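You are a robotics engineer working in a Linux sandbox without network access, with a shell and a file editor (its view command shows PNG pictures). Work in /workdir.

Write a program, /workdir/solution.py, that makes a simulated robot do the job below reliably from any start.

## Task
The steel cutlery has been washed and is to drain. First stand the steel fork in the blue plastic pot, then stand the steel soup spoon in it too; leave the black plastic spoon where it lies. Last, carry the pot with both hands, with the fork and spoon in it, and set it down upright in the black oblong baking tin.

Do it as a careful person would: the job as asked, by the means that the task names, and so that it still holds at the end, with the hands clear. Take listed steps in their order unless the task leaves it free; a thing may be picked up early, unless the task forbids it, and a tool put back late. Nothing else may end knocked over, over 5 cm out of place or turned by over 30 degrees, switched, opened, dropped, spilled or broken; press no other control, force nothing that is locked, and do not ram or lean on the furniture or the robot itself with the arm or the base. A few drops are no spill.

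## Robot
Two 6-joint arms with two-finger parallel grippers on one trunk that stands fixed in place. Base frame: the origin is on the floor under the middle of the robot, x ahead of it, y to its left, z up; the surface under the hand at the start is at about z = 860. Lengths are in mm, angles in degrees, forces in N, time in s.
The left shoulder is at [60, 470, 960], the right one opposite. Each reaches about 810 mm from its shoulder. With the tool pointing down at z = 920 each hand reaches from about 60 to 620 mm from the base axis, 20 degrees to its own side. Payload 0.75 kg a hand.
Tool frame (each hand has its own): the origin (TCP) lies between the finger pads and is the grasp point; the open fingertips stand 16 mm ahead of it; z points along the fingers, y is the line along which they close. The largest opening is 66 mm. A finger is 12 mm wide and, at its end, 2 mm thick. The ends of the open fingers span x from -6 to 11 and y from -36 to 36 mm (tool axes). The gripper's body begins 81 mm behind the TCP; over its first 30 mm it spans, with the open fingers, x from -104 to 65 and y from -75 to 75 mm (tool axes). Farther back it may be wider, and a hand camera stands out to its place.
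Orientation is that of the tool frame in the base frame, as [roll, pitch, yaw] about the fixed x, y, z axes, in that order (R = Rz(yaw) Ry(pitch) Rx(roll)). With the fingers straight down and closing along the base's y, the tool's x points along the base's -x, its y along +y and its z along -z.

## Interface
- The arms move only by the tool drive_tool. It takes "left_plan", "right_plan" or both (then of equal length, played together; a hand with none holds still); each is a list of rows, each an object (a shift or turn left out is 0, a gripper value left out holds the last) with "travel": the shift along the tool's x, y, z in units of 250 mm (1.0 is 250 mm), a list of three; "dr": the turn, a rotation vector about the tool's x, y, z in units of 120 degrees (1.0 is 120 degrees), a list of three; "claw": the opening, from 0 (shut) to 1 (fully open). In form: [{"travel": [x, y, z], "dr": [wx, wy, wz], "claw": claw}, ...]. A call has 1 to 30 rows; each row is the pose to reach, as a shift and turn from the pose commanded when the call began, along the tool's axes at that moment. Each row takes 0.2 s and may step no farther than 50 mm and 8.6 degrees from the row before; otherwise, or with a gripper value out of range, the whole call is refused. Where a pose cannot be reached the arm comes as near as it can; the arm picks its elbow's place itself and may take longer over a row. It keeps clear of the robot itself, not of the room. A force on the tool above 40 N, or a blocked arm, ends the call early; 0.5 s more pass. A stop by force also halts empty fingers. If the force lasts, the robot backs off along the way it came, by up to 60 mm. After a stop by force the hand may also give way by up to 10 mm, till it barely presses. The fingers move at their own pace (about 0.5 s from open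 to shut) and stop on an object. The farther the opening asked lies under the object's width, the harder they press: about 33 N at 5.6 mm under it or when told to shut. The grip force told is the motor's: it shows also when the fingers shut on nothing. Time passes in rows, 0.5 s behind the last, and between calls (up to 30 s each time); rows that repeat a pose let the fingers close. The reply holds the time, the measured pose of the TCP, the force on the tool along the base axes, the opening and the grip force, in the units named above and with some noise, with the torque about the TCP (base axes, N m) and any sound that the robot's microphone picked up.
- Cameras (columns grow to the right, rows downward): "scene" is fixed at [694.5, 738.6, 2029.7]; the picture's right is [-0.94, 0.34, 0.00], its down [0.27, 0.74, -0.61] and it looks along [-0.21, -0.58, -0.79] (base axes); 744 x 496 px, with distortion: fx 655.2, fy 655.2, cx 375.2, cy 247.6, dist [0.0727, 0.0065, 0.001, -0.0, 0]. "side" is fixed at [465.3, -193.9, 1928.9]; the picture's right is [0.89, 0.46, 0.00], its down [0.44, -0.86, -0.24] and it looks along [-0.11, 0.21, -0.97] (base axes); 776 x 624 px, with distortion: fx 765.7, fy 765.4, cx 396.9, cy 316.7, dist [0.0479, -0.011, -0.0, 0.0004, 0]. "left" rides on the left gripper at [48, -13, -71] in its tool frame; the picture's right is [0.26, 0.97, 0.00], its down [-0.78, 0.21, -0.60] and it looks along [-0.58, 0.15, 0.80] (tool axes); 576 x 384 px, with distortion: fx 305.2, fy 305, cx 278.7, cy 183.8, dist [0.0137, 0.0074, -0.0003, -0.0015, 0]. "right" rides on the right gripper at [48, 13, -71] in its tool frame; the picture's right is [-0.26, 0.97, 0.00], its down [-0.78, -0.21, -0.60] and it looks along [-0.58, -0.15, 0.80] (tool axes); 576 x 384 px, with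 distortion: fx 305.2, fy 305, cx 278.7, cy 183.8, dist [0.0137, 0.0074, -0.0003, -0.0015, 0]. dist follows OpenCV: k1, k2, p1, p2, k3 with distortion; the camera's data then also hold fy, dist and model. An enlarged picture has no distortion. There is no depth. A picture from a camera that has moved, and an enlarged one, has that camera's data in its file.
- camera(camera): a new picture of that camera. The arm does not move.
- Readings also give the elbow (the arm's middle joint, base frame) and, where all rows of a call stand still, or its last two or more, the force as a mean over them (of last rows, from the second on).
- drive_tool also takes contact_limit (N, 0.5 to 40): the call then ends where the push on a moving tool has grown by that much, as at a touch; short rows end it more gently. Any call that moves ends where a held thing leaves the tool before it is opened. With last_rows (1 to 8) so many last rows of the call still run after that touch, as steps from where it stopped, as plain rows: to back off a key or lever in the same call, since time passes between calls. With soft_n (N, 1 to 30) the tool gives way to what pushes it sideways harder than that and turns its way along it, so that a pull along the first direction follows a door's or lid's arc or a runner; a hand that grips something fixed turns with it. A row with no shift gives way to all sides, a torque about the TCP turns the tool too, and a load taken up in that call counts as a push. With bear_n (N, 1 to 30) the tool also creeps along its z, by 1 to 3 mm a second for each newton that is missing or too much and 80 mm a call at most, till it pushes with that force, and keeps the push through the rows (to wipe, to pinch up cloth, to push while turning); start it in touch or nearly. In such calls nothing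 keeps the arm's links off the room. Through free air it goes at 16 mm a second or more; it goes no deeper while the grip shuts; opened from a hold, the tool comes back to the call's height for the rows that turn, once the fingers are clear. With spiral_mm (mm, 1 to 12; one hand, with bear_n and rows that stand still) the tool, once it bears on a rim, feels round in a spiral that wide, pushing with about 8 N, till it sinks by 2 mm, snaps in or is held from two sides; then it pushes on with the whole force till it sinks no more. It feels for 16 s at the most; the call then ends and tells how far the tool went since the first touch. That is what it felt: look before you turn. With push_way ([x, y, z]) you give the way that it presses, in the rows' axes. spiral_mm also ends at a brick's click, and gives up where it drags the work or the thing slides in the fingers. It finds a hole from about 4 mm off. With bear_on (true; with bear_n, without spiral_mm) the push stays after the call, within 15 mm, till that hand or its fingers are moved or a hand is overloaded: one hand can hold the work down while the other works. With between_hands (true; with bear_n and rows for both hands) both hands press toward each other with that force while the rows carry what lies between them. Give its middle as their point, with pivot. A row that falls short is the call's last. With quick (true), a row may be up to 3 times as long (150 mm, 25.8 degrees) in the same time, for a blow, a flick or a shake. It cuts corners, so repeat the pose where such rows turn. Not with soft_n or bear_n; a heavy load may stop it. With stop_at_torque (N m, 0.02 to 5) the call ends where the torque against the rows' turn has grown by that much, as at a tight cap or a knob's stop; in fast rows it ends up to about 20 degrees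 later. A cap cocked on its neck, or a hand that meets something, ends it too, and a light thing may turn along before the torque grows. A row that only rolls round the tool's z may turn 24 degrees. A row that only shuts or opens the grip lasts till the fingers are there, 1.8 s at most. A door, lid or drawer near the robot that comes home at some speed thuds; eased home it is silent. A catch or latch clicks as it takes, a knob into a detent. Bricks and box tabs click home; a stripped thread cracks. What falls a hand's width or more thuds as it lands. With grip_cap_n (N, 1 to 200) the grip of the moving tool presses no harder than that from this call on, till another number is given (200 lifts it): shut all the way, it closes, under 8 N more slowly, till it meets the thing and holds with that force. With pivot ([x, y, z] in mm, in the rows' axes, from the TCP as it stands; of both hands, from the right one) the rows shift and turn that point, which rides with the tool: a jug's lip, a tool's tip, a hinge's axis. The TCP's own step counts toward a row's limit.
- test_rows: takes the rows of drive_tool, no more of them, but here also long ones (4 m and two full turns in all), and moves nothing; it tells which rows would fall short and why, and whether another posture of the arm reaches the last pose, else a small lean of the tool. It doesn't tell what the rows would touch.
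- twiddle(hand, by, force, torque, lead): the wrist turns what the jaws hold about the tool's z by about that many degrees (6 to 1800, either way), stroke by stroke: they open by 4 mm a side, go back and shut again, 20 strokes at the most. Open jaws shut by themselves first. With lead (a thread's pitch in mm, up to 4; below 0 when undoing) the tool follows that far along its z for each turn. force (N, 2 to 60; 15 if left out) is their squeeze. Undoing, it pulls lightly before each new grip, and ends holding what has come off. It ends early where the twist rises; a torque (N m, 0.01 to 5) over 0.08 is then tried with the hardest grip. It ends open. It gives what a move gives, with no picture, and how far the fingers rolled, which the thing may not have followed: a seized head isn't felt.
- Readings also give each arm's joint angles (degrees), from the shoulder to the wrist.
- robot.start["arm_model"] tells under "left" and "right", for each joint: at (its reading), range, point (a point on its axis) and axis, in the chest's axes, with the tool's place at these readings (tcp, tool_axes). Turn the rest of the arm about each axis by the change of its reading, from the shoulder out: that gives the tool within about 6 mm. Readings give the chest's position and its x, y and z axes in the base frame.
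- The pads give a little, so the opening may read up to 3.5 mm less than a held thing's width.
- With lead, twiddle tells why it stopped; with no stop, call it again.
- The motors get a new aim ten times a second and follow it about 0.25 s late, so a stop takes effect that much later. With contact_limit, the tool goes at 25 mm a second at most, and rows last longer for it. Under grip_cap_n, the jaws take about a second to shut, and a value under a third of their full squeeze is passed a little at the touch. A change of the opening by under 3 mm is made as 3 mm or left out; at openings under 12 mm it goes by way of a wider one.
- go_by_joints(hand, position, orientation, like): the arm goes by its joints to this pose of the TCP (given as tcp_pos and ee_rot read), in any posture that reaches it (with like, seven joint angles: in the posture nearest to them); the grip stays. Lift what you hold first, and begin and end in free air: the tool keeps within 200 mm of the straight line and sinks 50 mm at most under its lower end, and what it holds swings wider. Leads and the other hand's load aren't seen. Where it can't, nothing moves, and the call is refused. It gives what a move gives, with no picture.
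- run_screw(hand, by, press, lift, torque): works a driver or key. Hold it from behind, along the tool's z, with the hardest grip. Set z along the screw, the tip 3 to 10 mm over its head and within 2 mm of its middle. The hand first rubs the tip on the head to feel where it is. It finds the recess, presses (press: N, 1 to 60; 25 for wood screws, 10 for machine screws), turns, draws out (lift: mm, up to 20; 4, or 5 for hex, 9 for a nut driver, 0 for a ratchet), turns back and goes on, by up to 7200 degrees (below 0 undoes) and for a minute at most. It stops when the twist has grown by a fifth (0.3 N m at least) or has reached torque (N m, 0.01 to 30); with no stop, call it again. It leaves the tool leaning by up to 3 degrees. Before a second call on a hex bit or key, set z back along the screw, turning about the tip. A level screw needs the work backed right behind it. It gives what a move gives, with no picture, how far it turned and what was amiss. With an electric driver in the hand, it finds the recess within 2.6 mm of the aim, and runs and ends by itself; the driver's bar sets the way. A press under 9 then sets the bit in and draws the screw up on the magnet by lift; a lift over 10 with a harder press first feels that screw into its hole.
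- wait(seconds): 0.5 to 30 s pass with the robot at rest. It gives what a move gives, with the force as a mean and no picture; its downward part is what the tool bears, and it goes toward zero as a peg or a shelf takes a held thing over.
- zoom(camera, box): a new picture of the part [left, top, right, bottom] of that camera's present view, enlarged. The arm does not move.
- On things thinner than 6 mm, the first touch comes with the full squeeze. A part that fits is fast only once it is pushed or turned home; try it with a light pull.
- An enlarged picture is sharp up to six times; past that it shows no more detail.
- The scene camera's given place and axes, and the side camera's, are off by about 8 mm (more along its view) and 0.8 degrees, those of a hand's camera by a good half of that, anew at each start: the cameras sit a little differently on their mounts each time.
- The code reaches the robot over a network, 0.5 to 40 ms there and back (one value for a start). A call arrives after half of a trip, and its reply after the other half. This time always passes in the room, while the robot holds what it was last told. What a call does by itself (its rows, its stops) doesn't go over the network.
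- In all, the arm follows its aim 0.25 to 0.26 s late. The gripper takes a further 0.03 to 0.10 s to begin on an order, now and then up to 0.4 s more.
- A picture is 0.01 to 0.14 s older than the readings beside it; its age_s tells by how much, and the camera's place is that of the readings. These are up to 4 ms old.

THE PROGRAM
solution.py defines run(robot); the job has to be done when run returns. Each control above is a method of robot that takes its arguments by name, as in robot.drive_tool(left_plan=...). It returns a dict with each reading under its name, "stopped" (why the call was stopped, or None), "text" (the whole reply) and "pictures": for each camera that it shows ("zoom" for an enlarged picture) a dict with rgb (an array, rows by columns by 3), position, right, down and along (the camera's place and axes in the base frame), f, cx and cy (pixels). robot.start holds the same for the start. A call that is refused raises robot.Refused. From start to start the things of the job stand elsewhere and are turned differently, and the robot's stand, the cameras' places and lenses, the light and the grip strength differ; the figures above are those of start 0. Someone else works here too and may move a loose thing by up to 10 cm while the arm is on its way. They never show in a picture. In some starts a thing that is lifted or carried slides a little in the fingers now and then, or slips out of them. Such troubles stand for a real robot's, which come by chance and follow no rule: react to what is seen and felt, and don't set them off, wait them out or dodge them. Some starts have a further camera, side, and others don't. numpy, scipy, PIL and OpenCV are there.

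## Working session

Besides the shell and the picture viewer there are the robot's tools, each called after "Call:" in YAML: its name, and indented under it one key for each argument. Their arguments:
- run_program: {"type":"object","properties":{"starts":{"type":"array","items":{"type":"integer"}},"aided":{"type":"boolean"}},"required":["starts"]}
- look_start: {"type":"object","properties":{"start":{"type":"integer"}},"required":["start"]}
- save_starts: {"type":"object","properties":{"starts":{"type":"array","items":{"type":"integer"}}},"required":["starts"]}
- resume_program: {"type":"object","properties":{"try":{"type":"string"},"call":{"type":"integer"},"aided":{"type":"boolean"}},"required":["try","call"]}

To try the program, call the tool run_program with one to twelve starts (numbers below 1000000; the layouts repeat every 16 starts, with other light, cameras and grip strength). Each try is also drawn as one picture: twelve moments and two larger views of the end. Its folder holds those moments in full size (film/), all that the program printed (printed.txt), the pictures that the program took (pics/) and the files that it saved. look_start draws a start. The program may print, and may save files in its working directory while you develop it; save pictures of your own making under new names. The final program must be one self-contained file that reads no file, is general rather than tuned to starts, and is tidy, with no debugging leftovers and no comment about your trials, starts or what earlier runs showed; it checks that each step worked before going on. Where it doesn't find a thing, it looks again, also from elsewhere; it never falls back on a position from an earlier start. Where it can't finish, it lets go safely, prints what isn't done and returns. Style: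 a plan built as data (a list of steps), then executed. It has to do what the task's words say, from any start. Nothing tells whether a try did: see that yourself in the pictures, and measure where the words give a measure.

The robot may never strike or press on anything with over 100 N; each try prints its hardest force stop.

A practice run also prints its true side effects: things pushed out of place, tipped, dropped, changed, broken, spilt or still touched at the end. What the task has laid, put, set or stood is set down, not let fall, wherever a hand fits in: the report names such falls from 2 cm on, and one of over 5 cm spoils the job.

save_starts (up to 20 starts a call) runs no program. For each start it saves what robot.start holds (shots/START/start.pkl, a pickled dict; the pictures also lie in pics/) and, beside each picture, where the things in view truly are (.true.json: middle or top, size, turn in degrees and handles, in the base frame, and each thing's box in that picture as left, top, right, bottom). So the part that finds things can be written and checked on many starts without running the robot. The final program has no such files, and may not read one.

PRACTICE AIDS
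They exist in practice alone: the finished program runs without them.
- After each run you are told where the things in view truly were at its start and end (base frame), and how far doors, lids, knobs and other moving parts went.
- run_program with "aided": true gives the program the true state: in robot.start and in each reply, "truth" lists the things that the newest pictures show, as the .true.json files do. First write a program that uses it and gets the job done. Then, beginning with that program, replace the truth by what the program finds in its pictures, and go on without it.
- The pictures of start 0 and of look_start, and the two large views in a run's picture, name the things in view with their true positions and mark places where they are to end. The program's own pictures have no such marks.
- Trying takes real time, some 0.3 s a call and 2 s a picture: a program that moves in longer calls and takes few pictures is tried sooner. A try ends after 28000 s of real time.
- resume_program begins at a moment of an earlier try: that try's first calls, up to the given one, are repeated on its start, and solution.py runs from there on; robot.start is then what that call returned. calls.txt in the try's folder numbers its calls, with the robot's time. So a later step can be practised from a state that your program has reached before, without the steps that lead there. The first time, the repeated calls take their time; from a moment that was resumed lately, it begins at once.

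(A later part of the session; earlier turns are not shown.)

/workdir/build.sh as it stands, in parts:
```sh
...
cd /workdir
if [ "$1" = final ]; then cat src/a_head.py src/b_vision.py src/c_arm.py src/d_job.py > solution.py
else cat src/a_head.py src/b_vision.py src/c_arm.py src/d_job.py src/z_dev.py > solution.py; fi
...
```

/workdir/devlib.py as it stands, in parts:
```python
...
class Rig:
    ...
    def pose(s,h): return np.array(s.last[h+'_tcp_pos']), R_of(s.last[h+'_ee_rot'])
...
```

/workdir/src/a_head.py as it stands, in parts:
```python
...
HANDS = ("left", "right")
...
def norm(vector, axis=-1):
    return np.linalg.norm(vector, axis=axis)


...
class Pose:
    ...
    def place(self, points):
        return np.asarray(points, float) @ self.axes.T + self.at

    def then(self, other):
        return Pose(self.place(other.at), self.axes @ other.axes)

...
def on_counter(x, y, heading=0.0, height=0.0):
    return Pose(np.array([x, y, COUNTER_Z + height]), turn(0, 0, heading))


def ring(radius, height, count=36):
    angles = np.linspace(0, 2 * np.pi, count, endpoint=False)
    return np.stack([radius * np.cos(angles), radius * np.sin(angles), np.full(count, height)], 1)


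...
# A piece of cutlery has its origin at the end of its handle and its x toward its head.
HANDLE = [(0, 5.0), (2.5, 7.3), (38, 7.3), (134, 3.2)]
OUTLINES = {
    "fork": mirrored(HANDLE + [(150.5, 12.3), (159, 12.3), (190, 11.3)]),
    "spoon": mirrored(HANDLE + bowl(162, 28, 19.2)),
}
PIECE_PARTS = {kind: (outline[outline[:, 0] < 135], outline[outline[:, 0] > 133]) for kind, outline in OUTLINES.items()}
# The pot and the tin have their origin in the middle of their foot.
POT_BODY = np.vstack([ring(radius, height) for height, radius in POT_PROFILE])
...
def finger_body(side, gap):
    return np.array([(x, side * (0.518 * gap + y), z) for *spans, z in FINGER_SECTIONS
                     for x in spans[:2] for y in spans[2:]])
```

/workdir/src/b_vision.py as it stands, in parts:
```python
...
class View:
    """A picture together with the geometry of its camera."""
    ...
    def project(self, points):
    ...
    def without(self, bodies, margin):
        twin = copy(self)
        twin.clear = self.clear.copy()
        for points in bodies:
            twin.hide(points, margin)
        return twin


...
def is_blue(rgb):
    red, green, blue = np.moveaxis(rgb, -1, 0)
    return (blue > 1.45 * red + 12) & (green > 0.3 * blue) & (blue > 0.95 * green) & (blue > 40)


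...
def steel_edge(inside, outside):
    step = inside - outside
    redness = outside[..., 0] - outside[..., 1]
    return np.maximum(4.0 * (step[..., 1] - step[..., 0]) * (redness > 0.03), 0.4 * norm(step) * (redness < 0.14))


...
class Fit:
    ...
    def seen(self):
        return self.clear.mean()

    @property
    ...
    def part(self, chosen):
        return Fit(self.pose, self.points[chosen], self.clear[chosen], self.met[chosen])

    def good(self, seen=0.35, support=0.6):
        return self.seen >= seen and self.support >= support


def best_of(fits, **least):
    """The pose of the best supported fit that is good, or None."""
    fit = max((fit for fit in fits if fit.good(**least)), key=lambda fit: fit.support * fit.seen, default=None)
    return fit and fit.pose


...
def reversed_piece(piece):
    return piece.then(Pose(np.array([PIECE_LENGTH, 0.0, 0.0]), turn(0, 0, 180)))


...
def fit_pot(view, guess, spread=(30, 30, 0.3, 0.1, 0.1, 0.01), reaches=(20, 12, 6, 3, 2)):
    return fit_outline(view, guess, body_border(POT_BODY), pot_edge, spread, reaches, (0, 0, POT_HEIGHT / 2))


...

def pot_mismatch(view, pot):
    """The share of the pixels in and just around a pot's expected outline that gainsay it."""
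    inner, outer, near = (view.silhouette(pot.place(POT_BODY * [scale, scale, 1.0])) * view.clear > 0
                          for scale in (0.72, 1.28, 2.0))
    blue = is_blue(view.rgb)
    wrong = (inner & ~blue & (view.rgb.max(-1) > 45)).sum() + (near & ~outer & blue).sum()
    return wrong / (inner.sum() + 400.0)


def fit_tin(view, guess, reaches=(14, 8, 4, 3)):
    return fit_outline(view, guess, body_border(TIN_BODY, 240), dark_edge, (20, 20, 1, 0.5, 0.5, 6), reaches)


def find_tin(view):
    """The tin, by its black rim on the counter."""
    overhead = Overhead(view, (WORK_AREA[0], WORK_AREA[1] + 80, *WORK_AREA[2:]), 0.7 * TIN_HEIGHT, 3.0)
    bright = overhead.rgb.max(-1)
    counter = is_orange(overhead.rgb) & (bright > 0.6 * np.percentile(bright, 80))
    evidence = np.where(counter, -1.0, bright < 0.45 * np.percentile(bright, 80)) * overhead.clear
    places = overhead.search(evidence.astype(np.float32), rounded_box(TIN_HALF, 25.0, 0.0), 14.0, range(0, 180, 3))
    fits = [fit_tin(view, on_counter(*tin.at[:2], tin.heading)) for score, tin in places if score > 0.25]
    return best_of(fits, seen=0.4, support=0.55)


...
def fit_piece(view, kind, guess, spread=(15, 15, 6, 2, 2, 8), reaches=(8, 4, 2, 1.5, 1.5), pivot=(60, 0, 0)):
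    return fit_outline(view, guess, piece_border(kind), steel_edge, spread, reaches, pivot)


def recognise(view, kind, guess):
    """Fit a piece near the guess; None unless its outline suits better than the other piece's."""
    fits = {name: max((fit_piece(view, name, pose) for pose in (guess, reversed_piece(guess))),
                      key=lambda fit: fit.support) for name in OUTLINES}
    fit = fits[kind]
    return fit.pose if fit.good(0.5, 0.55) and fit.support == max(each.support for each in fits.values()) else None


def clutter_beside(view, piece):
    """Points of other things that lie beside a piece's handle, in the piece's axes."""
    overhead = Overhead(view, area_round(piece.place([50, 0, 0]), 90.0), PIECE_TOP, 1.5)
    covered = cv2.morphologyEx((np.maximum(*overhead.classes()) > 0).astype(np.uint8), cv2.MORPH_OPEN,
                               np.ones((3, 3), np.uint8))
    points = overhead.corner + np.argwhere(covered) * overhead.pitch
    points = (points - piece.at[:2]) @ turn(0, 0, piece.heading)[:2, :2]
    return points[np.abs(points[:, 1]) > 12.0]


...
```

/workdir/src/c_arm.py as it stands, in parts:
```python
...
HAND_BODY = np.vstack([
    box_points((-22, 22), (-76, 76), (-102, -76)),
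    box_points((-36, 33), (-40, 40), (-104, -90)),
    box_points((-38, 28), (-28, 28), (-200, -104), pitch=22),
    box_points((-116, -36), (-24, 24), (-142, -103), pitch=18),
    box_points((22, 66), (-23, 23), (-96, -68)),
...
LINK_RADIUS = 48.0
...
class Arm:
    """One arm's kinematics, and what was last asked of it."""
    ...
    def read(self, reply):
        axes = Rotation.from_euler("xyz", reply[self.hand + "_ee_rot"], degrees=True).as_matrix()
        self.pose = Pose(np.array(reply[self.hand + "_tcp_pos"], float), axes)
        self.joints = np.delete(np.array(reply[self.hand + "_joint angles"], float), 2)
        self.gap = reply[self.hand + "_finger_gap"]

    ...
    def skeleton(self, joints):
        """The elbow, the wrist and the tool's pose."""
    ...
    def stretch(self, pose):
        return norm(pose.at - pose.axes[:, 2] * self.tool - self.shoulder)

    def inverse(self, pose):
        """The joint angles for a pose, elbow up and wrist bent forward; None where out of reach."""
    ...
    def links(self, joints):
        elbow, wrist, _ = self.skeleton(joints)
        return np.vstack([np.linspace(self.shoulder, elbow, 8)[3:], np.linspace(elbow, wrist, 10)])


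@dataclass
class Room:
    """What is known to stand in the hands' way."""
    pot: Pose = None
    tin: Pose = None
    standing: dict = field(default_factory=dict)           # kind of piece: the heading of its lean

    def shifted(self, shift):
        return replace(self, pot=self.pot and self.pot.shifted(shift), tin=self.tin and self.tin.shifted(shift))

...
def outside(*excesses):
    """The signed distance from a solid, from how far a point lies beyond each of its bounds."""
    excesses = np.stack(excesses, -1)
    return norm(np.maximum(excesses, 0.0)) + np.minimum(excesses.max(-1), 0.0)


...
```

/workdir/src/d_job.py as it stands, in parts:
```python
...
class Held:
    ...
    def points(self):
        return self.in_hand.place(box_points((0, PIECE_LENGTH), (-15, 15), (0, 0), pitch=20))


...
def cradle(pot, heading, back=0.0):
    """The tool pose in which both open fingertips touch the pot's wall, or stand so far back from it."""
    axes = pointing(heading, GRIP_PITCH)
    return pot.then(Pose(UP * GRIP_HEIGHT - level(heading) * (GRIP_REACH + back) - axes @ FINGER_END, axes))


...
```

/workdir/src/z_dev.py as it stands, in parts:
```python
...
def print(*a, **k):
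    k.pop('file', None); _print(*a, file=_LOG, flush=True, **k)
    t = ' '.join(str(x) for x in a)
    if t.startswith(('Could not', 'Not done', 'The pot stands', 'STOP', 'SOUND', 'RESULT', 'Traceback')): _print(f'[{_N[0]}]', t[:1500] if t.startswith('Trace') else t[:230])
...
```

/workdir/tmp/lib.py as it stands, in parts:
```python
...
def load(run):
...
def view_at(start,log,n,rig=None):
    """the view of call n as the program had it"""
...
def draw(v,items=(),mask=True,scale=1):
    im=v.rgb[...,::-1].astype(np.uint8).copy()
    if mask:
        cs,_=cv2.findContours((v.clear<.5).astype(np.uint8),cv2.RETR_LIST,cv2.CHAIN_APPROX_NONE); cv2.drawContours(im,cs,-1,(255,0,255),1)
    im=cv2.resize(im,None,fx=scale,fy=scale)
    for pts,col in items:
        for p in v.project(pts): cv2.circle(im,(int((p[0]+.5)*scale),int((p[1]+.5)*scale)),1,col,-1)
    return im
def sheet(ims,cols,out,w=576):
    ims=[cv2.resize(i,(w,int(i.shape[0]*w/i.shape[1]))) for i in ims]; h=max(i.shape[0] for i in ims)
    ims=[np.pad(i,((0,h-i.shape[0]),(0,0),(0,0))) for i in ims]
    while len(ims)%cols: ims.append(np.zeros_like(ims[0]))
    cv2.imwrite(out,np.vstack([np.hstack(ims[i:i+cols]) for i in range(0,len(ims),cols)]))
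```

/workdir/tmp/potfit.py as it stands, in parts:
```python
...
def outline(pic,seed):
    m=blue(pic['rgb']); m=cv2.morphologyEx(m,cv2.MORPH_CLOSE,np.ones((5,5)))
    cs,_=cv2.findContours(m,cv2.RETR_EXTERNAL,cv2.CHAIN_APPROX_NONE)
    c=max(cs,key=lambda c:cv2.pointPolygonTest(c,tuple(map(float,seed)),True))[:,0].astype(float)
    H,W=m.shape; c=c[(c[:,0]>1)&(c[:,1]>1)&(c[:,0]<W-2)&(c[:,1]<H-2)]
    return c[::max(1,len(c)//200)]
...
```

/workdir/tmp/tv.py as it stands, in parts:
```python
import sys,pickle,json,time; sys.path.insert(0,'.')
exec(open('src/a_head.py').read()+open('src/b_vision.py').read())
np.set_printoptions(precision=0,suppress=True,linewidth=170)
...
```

View /workdir/tmp/a.png

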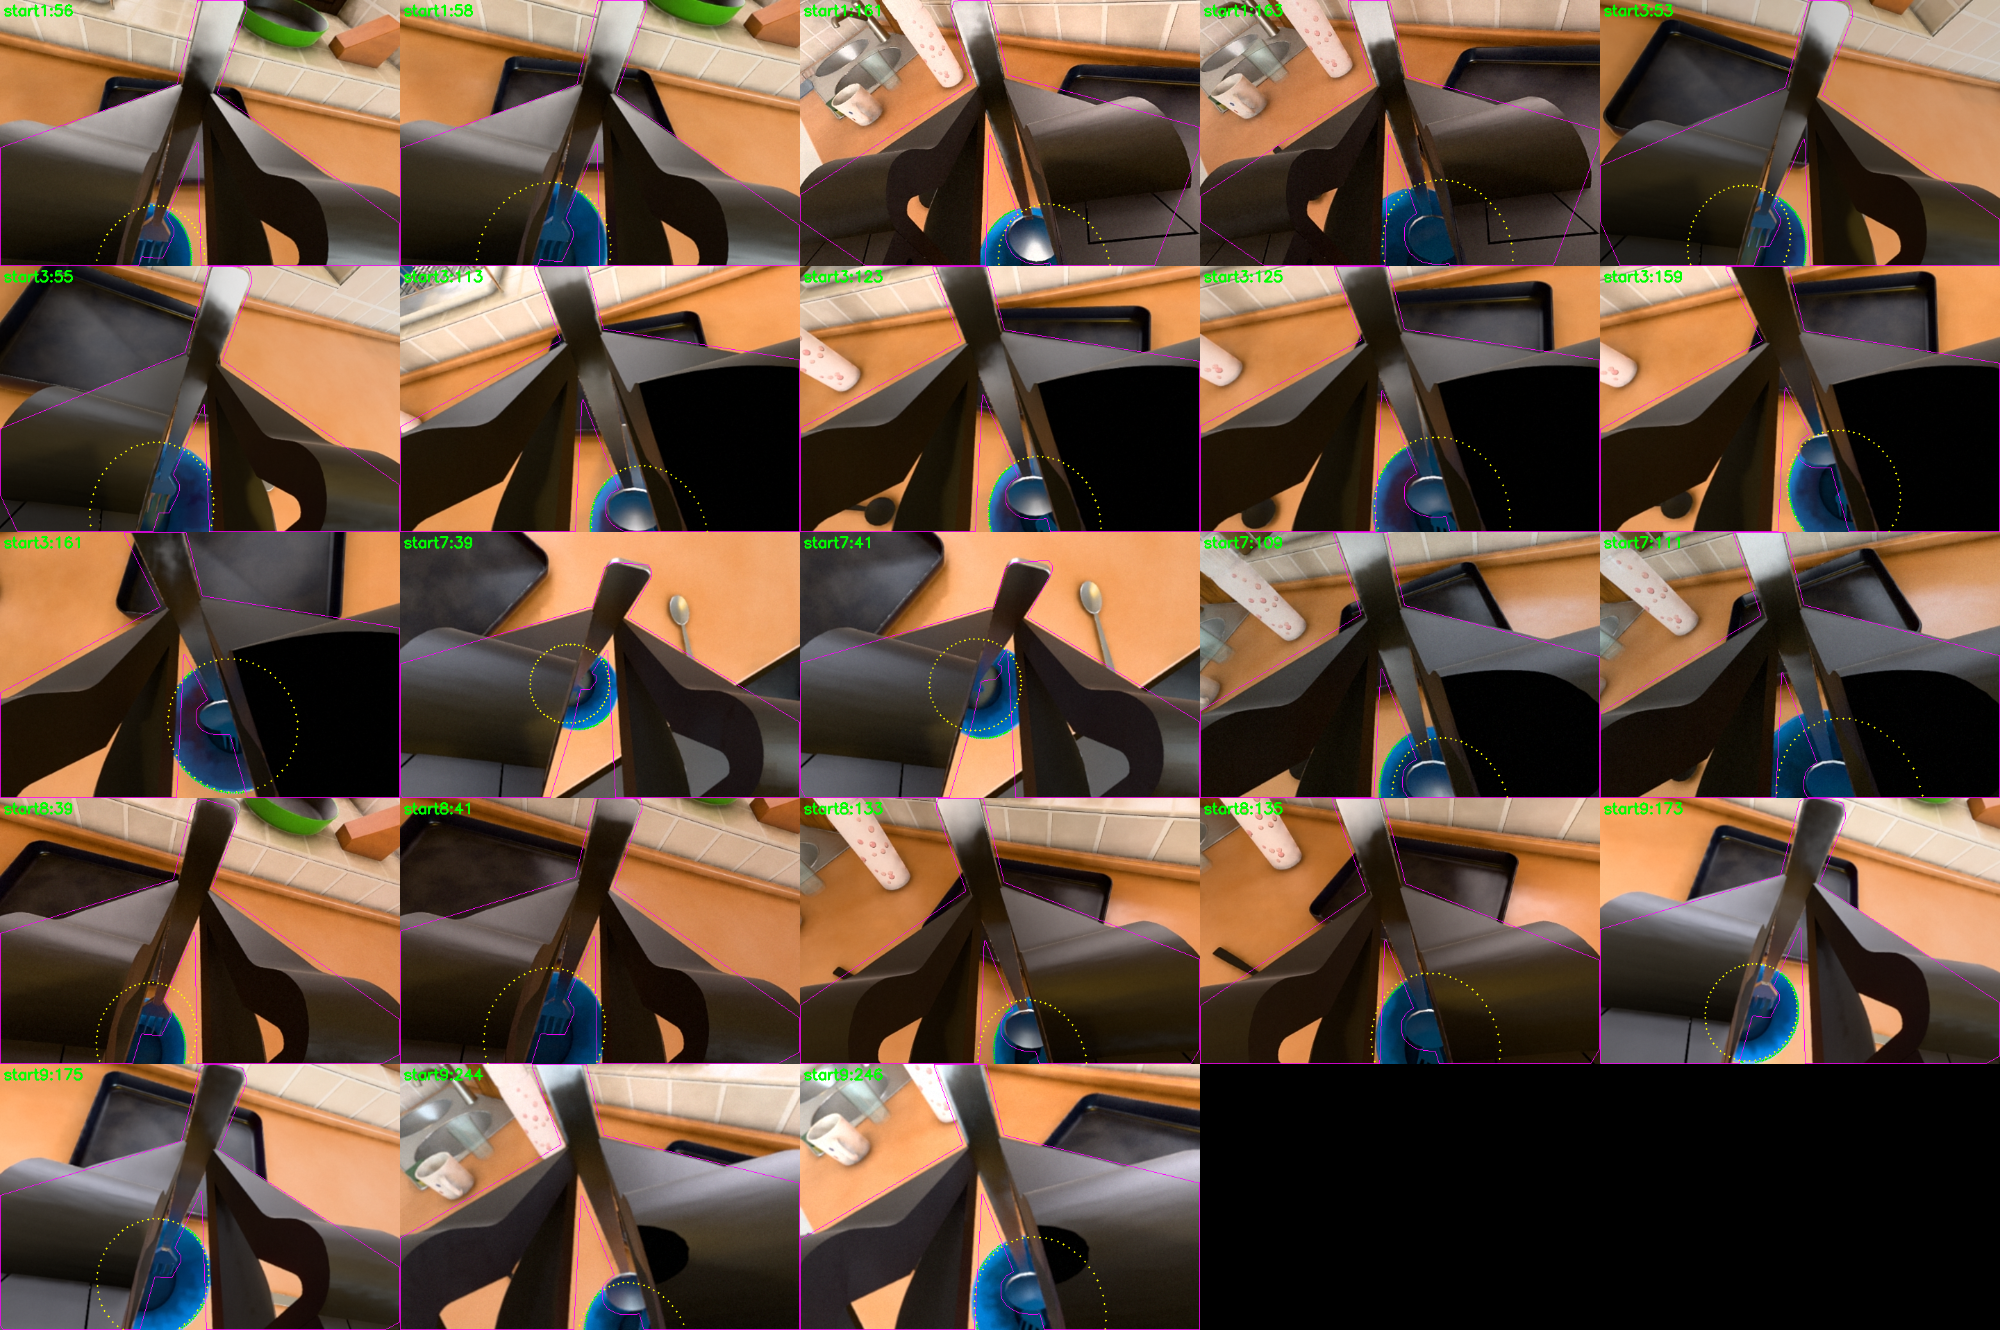

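```bash
cd /workdir && cat > tmp/ff.py <<'E'
import sys; sys.path.insert(0,'/workdir/tmp')
from lib import *
rows=[]
for run in sys.argv[1:]:
    start,log=pickle.load(open(f'runs/{run}/log.pkl','rb')); arms={h:Arm(h,start) for h in HANDS}
    for n,(name,k,r) in enumerate(log,1):
        if name!='drive_tool' or not isinstance(r,dict): continue
        both='left_plan' in k and 'right_plan' in k and r['left_finger_gap']<65.3
        for h in HANDS:
            if h+'_plan' in k:
                a=arms[h]; a.read(r); rows.append((a.stretch(a.pose),norm(r[h+'_contact_force']),both,run,n,h))
print('arm',a.upper,a.fore,a.tool)
for lo in range(400,600,20):
    for both in (False,True):
        x=[r for r in rows if lo<=r[0]<lo+20 and r[2]==both]
        if x: m=max(x,key=lambda r:r[1]); print(lo,'carry' if both else 'free ',len(x),f'median {np.median([r[1] for r in x]):.0f} max {m[1]:.0f}',m[3:])
E
python3 tmp/ff.py 011_start{1,3,4,5,6,7,8,9}
```

```text
arm 305.8452876864379 299.95814708055525 199.71013995288277
400 free  69 median 8 max 19 ('011_start4', 26, 'left')
400 carry 6 median 18 max 23 ('011_start7', 172, 'left')
420 free  106 median 7 max 20 ('011_start6', 32, 'left')
420 carry 10 median 18 max 23 ('011_start7', 173, 'left')
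440 free  113 median 7 max 20 ('011_start1', 207, 'right')
440 carry 16 median 15 max 24 ('011_start7', 174, 'left')
460 free  66 median 8 max 21 ('011_start9', 299, 'right')
460 carry 17 median 17 max 28 ('011_start1', 220, 'right')
480 free  107 median 7 max 22 ('011_start1', 260, 'right')
480 carry 22 median 16 max 29 ('011_start9', 315, 'right')
500 free  49 median 16 max 23 ('011_start8', 134, 'right')
500 carry 20 median 19 max 30 ('011_start9', 317, 'right')
520 free  32 median 18 max 24 ('011_start6', 48, 'left')
520 carry 98 median 10 max 31 ('011_start9', 320, 'right')
540 free  12 median 21 max 27 ('011_start7', 228, 'right')
540 carry 46 median 9 max 35 ('011_start8', 204, 'right')
560 free  6 median 17 max 29 ('011_start1', 121, 'right')
560 carry 16 median 11 max 30 ('011_start7', 194, 'right')
580 free  2 median 22 max 27 ('011_start7', 227, 'right')
580 carry 23 median 10 max 31 ('011_start7', 205, 'right')
```

```bash
cd /workdir && python3 - <<'E'
p='src/c_arm.py'; s=open(p).read()
s=s.replace('''        return np.vstack([np.linspace(self.shoulder, elbow, 8)[3:], np.linspace(elbow, wrist, 10)])
''','''        return np.vstack([np.linspace(self.shoulder, elbow, 8)[3:], np.linspace(elbow, wrist, 10)])

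    def bodies(self):
        """Convex bodies that cover the arm and its hand as they are now."""
        elbow, wrist, _ = self.skeleton(self.joints)
        disc = ring(LINK_RADIUS, 0.0, 8)
        links = [np.vstack([begin + disc, end + disc]) for begin, end in ((self.shoulder, elbow), (elbow, wrist))]
        fingers = [finger_body(side, self.gap) for side in (-1, 1)]
        return links + [self.pose.place(part) for part in (HAND_BODY, *fingers)]
''')
open(p,'w').write(s)
E
cat > tmp/tt.py <<'E'
import sys; sys.path.insert(0,'/workdir/tmp')
from lib import *
ims=[]
for run in ['011_start%d'%i for i in (1,7,8,9)]:
    start,log=load(run); gap=(66,66); done=set()
    for n in range(1,len(log)):
        r=log[n][2]
        if isinstance(r,dict) and 'left_finger_gap' in r: gap=(r['left_finger_gap'],r['right_finger_gap'])
        if log[n][0]=='camera' and log[n][1]['camera'] not in HANDS and 55<gap[0]<65.5 and 55<gap[1]<65.5 and log[n][1]['camera'] not in done:
            cam=log[n][1]['camera']; done.add(cam)
            v,rig=view_at(start,log,n); old=find_tin(View(start['pictures'][cam]))
            pot=Pose(np.mean([a.pose.then(cradle(Pose(np.zeros(3)),0).inverse()).at for a in rig.arms.values()],0))
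            w=v.without([b for a in rig.arms.values() for b in a.bodies()]+[pot.place(POT_BODY)],6)
            t0=time.time(); f=fit_tin(w,old,(8,4,3)); new=find_tin(w)
            o=f"{run} {n} {cam} {f.seen:.2f}/{f.support:.2f} d{f.pose.at-old.at} find {new and new.at-old.at} {time.time()-t0:.1f}s wrong:"
            for d in ((40,0),(0,40),(-40,0),(0,-40),(0,90),(0,-90),(-60,60),(-90,0)):
                g=fit_tin(w,old.shifted([*d,0]),(8,4,3)); o+=f' {g.support:.2f}/{norm(g.pose.at-old.at):.0f}'
            print(o)
            im=draw(w,[(f.pose.place(f.points[f.met&f.clear]),(0,255,0)),(f.pose.place(f.points[~f.met&f.clear]),(0,0,255))],scale=2); c=w.project(old.at)*2
            x,y=int(max(c[0]-250,0)),int(max(c[1]-230,0)); ims.append(im[y:y+460,x:x+500])
sheet(ims,4,'tmp/a.png',480)
E
python3 tmp/tt.py
```

```text
011_start1 230 side 0.61/0.95 d[-0.1  0.5 -1.7] find [-1.7  0.4  1.6] 0.1s wrong: 0.34/36 0.58/30 0.33/39 0.49/26 0.47/85 0.19/91 0.00/85 0.00/90
011_start1 231 scene 0.44/1.00 d[-1.2 -1.3 -0. ] find [27.6 22.1  2.3] 0.1s wrong: 0.49/37 0.47/38 0.26/26 0.63/37 0.14/106 0.33/64 0.00/85 0.28/95
011_start7 181 scene 0.57/0.99 d[-0.3 -0.   0.1] find [ 0.1 -0.4  0.3] 0.1s wrong: 0.35/37 0.24/36 0.37/41 0.41/30 0.00/90 0.00/90 0.00/85 0.00/90
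011_start7 182 side 0.51/0.96 d[ 0.8 -0.6 -0.6] find [ 3.3 -0.5  2. ] 0.1s wrong: 0.32/40 0.48/34 0.00/40 0.17/45 0.00/90 0.00/90 0.00/85 0.00/90
011_start8 207 scene 0.56/1.00 d[-0.6 -0.2 -1.6] find [12.2  0.2  1.2] 0.1s wrong: 0.65/36 0.42/45 0.47/28 0.44/44 0.41/84 0.34/78 0.22/90 0.38/88
011_start8 208 side 0.52/1.00 d[-0.4  2.3 -1.1] find [-1.4  0.6  2.5] 0.2s wrong: 0.33/49 0.64/30 0.14/26 0.71/24 0.53/80 0.50/74 0.00/85 0.00/90
011_start9 323 side 0.52/1.00 d[-0.5  1.1 -1.2] find [-1.2  0.6  2.5] 0.2s wrong: 0.24/40 0.66/35 0.17/23 0.65/25 0.53/77 0.46/79 0.00/85 0.00/90
011_start9 324 scene 0.49/0.98 d[-0.4 -0.2 -0.5] find [-1.3 15.   2.2] 0.1s wrong: 0.27/40 0.48/35 0.23/46 0.60/32 0.39/82 0.51/74 0.00/85 0.00/90
```

View /workdir/tmp/a.png

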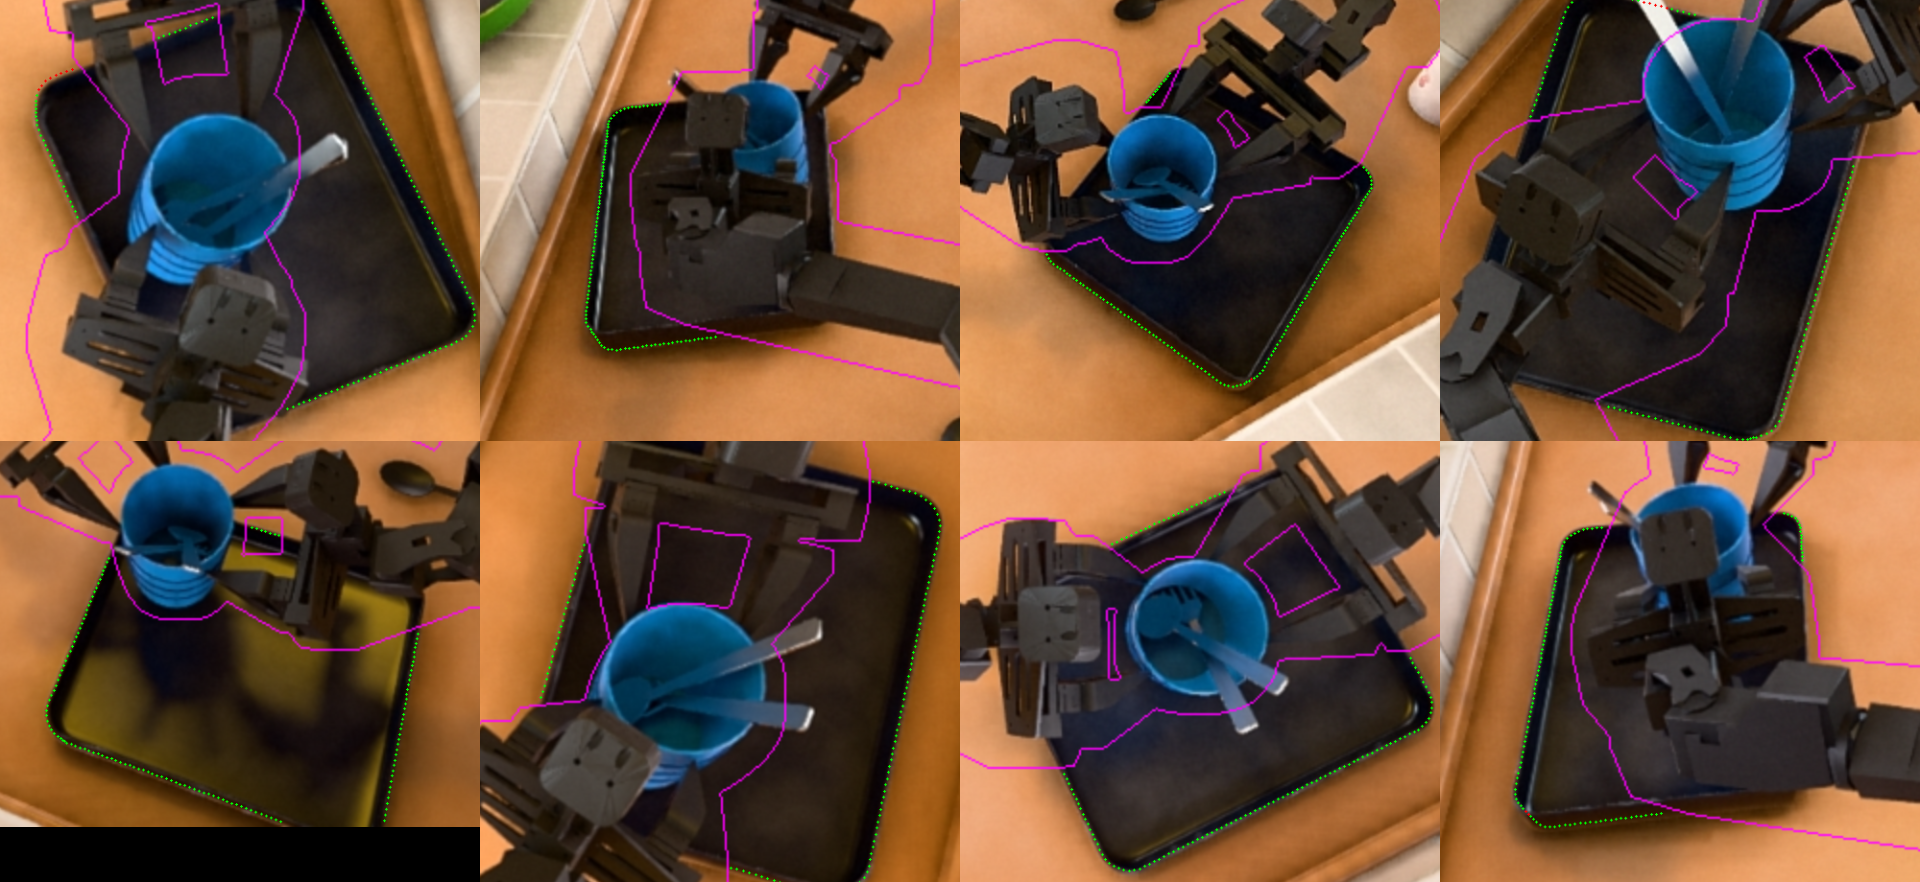

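```bash
cd /workdir && cp -r src src_011 && python3 - <<'E'
p='src/b_vision.py'; s=open(p).read()
def rep(a,b):
    global s
    assert s.count(a)==1,(s.count(a),a); s=s.replace(a,b)
rep('''    redness = outside[..., 0] - outside[..., 1]
    return np.maximum(4.0 * (step[..., 1] - step[..., 0]) * (redness > 0.03), 0.4 * norm(step) * (redness < 0.14))
''','''    paler = (step[..., 1] - step[..., 0]) * (outside[..., 0] > 4.2)
    on_orange = outside[..., 0] - outside[..., 1] > 0.14
    return np.maximum(4.0 * paler, 0.4 * norm(step) * ~on_orange)
''')
rep('''        return self.clear.mean()
''','''        return self.clear.sum() / max(len(self.clear), 1)
''')
rep('''    fit = max((fit for fit in fits if fit.good(**least)), key=lambda fit: fit.support * fit.seen, default=None)
''','''    fit = max((fit for fit in fits if fit.good(**least)), key=lambda fit: fit.support ** 3 * fit.seen, default=None)
''')
rep('''def pot_mismatch(view, pot):''','''def pot_by_rim(view, guess):
    """The pot from a short arc of its rim, as a hand sees it from just over its mouth; or None."""
    fits = [fit_pot(view, guess.shifted([x, y, 0.0]), (10, 10, 4, 1, 1, 0.01), (14, 8, 4, 2))
            for x, y in ((0, 0), *product((-12, 12), repeat=2))]
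    return min((fit.pose for fit in fits if fit.good(0.06, 0.85)), key=lambda pot: norm(pot.at - guess.at), default=None)


def pot_mismatch(view, pot):''')
rep('''    blue = is_blue(view.rgb)
    wrong = (inner & ~blue & (view.rgb.max(-1) > 45)).sum() + (near & ~outer & blue).sum()
''','''    warm = view.rgb[..., 0] > view.rgb[..., 2] + 25
    wrong = (inner & warm).sum() + (near & ~outer & is_blue(view.rgb)).sum()
''')
rep('''    fits = [fit_tin(view, on_counter(*tin.at[:2], tin.heading)) for score, tin in places if score > 0.25]
    return best_of(fits, seen=0.4, support=0.55)
''','''    fits = [fit_tin(view, on_counter(tin.at[0] + x, tin.at[1] + y, tin.heading)) for score, tin in places
            for x, y in ((0, 0), *product((-20, 20), repeat=2)) if score > 0.2]
    return best_of(fits, seen=0.35, support=0.75)
''')
rep('''keep=4)''','''keep=5)''')
a=s.index('def recognise('); b=s.index('def clutter_beside')
s=s[:a]+'''def recognise(view, kind, guess, rivals):
    """Fit a piece near the guess, either way round; None unless it plainly is this piece and none of its rivals."""
    def fitted(name):
        return max((fit_piece(view, name, pose) for pose in (guess, reversed_piece(guess))), key=lambda fit: fit.support)

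    fit = fitted(kind)
    handle, end = (fit.part(fit.points[:, 0] < length) for length in (NECK, 3.0))
    plain = fit.good(0.5, 0.77) and handle.good(0.5, 0.9) and (end.seen < 0.5 or end.support > 0.5)
    return fit.pose if plain and all(fitted(rival).support < fit.support - 0.04 for rival in rivals) else None


'''+s[b:]
open(p,'w').write(s)
p='src/a_head.py'; s=open(p).read()
rep('''HANDLE = [(0, 5.0), (2.5, 7.3), (38, 7.3), (134, 3.2)]''','''NECK = 134.0
HANDLE = [(0, 5.0), (2.5, 7.3), (38, 7.3), (NECK, 3.2)]''')
rep('''PIECE_PARTS = {kind: (outline[outline[:, 0] < 135], outline[outline[:, 0] > 133]) for kind, outline in OUTLINES.items()}''',
'''PIECE_PARTS = {kind: (points[points[:, 0] <= NECK], points[points[:, 0] >= NECK]) for kind, points in OUTLINES.items()}''')
open(p,'w').write(s)
E
python3 tmp/tt.py; sed -i "s/^exec(open.*/exec(open('src\/a_head.py').read()+open('src\/b_vision.py').read())/" tmp/tv.py; python3 tmp/tv.py
```

```text
011_start1 230 side 0.61/0.95 d[-0.1  0.5 -1.7] find [-1.7  0.4  1.6] 0.6s wrong: 0.34/36 0.58/30 0.33/39 0.49/26 0.47/85 0.19/91 0.00/85 0.00/90
011_start1 231 scene 0.44/1.00 d[-1.2 -1.3 -0. ] find [27.6 22.1  2.3] 0.6s wrong: 0.49/37 0.47/38 0.26/26 0.63/37 0.14/106 0.33/64 0.00/85 0.28/95
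011_start7 181 scene 0.57/0.99 d[-0.3 -0.   0.1] find [ 0.1 -0.4  0.3] 0.4s wrong: 0.35/37 0.24/36 0.37/41 0.41/30 0.00/90 0.00/90 0.00/85 0.00/90
011_start7 182 side 0.51/0.96 d[ 0.8 -0.6 -0.6] find [ 3.3 -0.5  2. ] 0.4s wrong: 0.32/40 0.48/34 0.00/40 0.17/45 0.00/90 0.00/90 0.00/85 0.00/90
011_start8 207 scene 0.56/1.00 d[-0.6 -0.2 -1.6] find [-0.4 -0.5  0.7] 0.3s wrong: 0.65/36 0.42/45 0.47/28 0.44/44 0.41/84 0.34/78 0.22/90 0.38/88
011_start8 208 side 0.52/1.00 d[-0.4  2.4 -1.1] find [-1.4  0.8  2.5] 0.6s wrong: 0.33/49 0.64/30 0.15/25 0.71/24 0.53/81 0.50/74 0.00/85 0.00/90
011_start9 323 side 0.52/1.00 d[-0.5  1.1 -1.2] find [-1.2  0.6  2.5] 0.5s wrong: 0.24/40 0.66/35 0.17/23 0.65/25 0.53/77 0.46/79 0.00/85 0.00/90
011_start9 324 scene 0.49/0.98 d[-0.4 -0.2 -0.5] find [-1.3  0.4  1.2] 0.5s wrong: 0.27/40 0.48/35 0.23/46 0.60/32 0.39/82 0.51/74 0.00/85 0.00/90
0 scene pot [-4. -9.] 1.00 tin [ 1. -1.] -1 0.84 | fo #[0]/5 [-3. -6.] 0| sp #[0]/5 [ -7. -13.] -2 1.3s
0 side pot [4. 7.] 1.00 tin [4. 8.] -0 1.00 | fo #[1]/5 [ 3. 10.] 0| sp #[0]/5 [5. 6.] 1 1.2s
1 scene pot [13.  1.] 0.98 tin [10.  1.] -0 0.95 | fo #[0]/5 [15. -4.] 0| sp #[4]/5 [14.  4.] 2 1.4s
1 side pot [ -2. -12.] 1.00 tin [ -4. -12.] -0 0.98 | fo #[0]/5 [ -2. -14.] 0| sp #[0]/5 [ -1. -10.] -1 1.4s
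2 scene pot [-6. -3.] 0.91 tin [-13.  -4.] 1 0.86 | fo #[0]/5 [-4. -2.] -1| sp #[]/5  1.5s
2 side pot [-26.  -2.] 1.00 tin [-30.  -1.] 0 1.00 | fo #[0]/5 [-28.   0.] 2| sp #[0]/5 [-27.  -1.] 0 1.4s
3 scene pot [-0. 18.] 0.82 tin [ 1. 17.] -1 0.89 | fo #[0]/5 [ 3. 11.] -2| sp #[0]/5 [-3. 19.] -1 1.2s
3 side pot [-3.  8.] 0.88 tin [-5.  7.] -0 1.00 | fo #[0]/5 [-3.  6.] 1| sp #[0]/5 [-4.  8.] -1 1.5s
4 scene pot [-5.  2.] 1.00 tin [-6. -0.] 0 1.00 | fo #[0]/5 [-8.  0.] 1| sp #[0]/5 [-8. -2.] -1 1.3s
4 side pot [3. 9.] 1.00 NO TIN | fo #[1, 3]/5 [5. 8.] 1| sp #[0, 3]/5 [ 4. 10.] -1 1.5s
5 scene pot [-12.  -9.] 1.00 tin [-10. -15.] -1 0.99 | fo #[0]/5 [-12.  -9.] -0| sp #[1]/5 [-12. -13.] 0 1.4s
5 side pot [-9. -4.] 1.00 tin [-10.  -2.] 0 1.00 | fo #[0]/5 [-12.  -3.] -0| sp #[0]/5 [-6. -1.] 0 1.5s
6 scene pot [-5. -4.] 0.96 tin [-7. -2.] -0 1.00 | fo #[1]/5 [-8. -8.] 1| sp #[0]/5 [-5. -5.] 0 1.4s
6 side pot [-1.  1.] 1.00 tin [-3.  2.] -1 0.99 | fo #[]/5 | sp #[0]/5 [ 2. 16.] 0 1.5s
7 scene pot [-13. -10.] 1.00 tin [-10.  -8.] 1 1.00 | fo #[0]/5 [-14.  -9.] -0| sp #[0]/5 [-13. -14.] 0 1.4s
7 side pot [5. 1.] 1.00 tin [4. 1.] 1 0.94 | fo #[]/5 | sp #[0]/5 [7. 1.] 0 1.5s
8 scene pot [ 4. -5.] 1.00 tin [ 3. -4.] -0 1.00 | fo #[0]/5 [ 3. -6.] 1| sp #[0]/5 [ 2. -5.] 2 1.4s
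8 side pot [-2.  4.] 0.92 tin [-5.  5.] -0 0.99 | fo #[0, 3]/5 [-2.  4.] 1| sp #[0]/5 [-0.  5.] 2 1.7s
9 scene pot [-3.  2.] 1.00 tin [-3. -1.] -1 0.99 | fo #[1]/5 [-3.  4.] 0| sp #[0]/5 [-6. -2.] -1 1.5s
9 side pot [-4. -1.] 1.00 tin [-6. -1.] -1 1.00 | fo #[1]/5 [-4.  2.] 0| sp #[0]/5 [-5. -0.] -1 1.6s
10 scene pot [4. 7.] 1.00 tin [4. 8.] 1 1.00 | fo #[0]/5 [3. 9.] 0| sp #[0]/5 [5. 7.] 1 1.4s
10 side pot [-5. 10.] 1.00 tin [-4. 11.] 0 1.00 | fo #[3]/5 [-6. 15.] 0| sp #[0]/5 [-6. 10.] 1 1.7s
11 scene pot [2. 9.] 1.00 tin [ 4. 12.] -0 0.82 | fo #[1]/5 [-2.  9.] 1| sp #[0]/5 [ 7. 11.] 2 1.5s
11 side pot [ -0. -11.] 0.99 NO TIN | fo #[1]/5 [ -2. -12.] 1| sp #[0]/5 [  1. -10.] -1 1.5s
12 scene pot [6. 4.] 0.98 tin [3. 7.] -1 0.87 | fo #[1]/5 [8. 8.] 0| sp #[0]/5 [5. 8.] -2 1.7s
12 side pot [-3.  5.] 1.00 tin [-0.  1.] -1 0.97 | fo #[1]/5 [-6.  7.] -3| sp #[0]/5 [-9.  2.] -2 1.6s
13 scene pot [-8.  0.] 1.00 tin [ 0. -3.] 2 0.87 | fo #[1]/5 [-4. -2.] -1| sp #[0]/5 [-11.   1.] -1 1.6s
13 side pot [1. 2.] 1.00 tin [-2.  1.] -0 1.00 | fo #[0]/5 [-0.  3.] -1| sp #[0]/5 [-2.  4.] -1 1.6s
14 scene pot [ 7. 10.] 0.99 tin [ 7. 12.] 1 1.00 | fo #[0, 4]/5 [ 7. 11.] 1| sp #[0]/5 [8. 9.] 2 1.4s
14 side pot [-0. -2.] 1.00 tin [-2. -1.] 0 1.00 | fo #[0]/5 [ 1. -1.] 1| sp #[0]/5 [1. 0.] -1 1.6s
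15 scene pot [  9. -12.] 1.00 tin [13. -6.] -0 0.78 | fo #[0]/5 [ 11. -12.] 1| sp #[0]/5 [ 10. -13.] 1 1.6s
15 side pot [-5. 10.] 1.00 tin [-9. 12.] -0 1.00 | fo #[1]/5 [-6. 10.] 1| sp #[0, 2]/5 [-7.  8.] 1 1.6s
```

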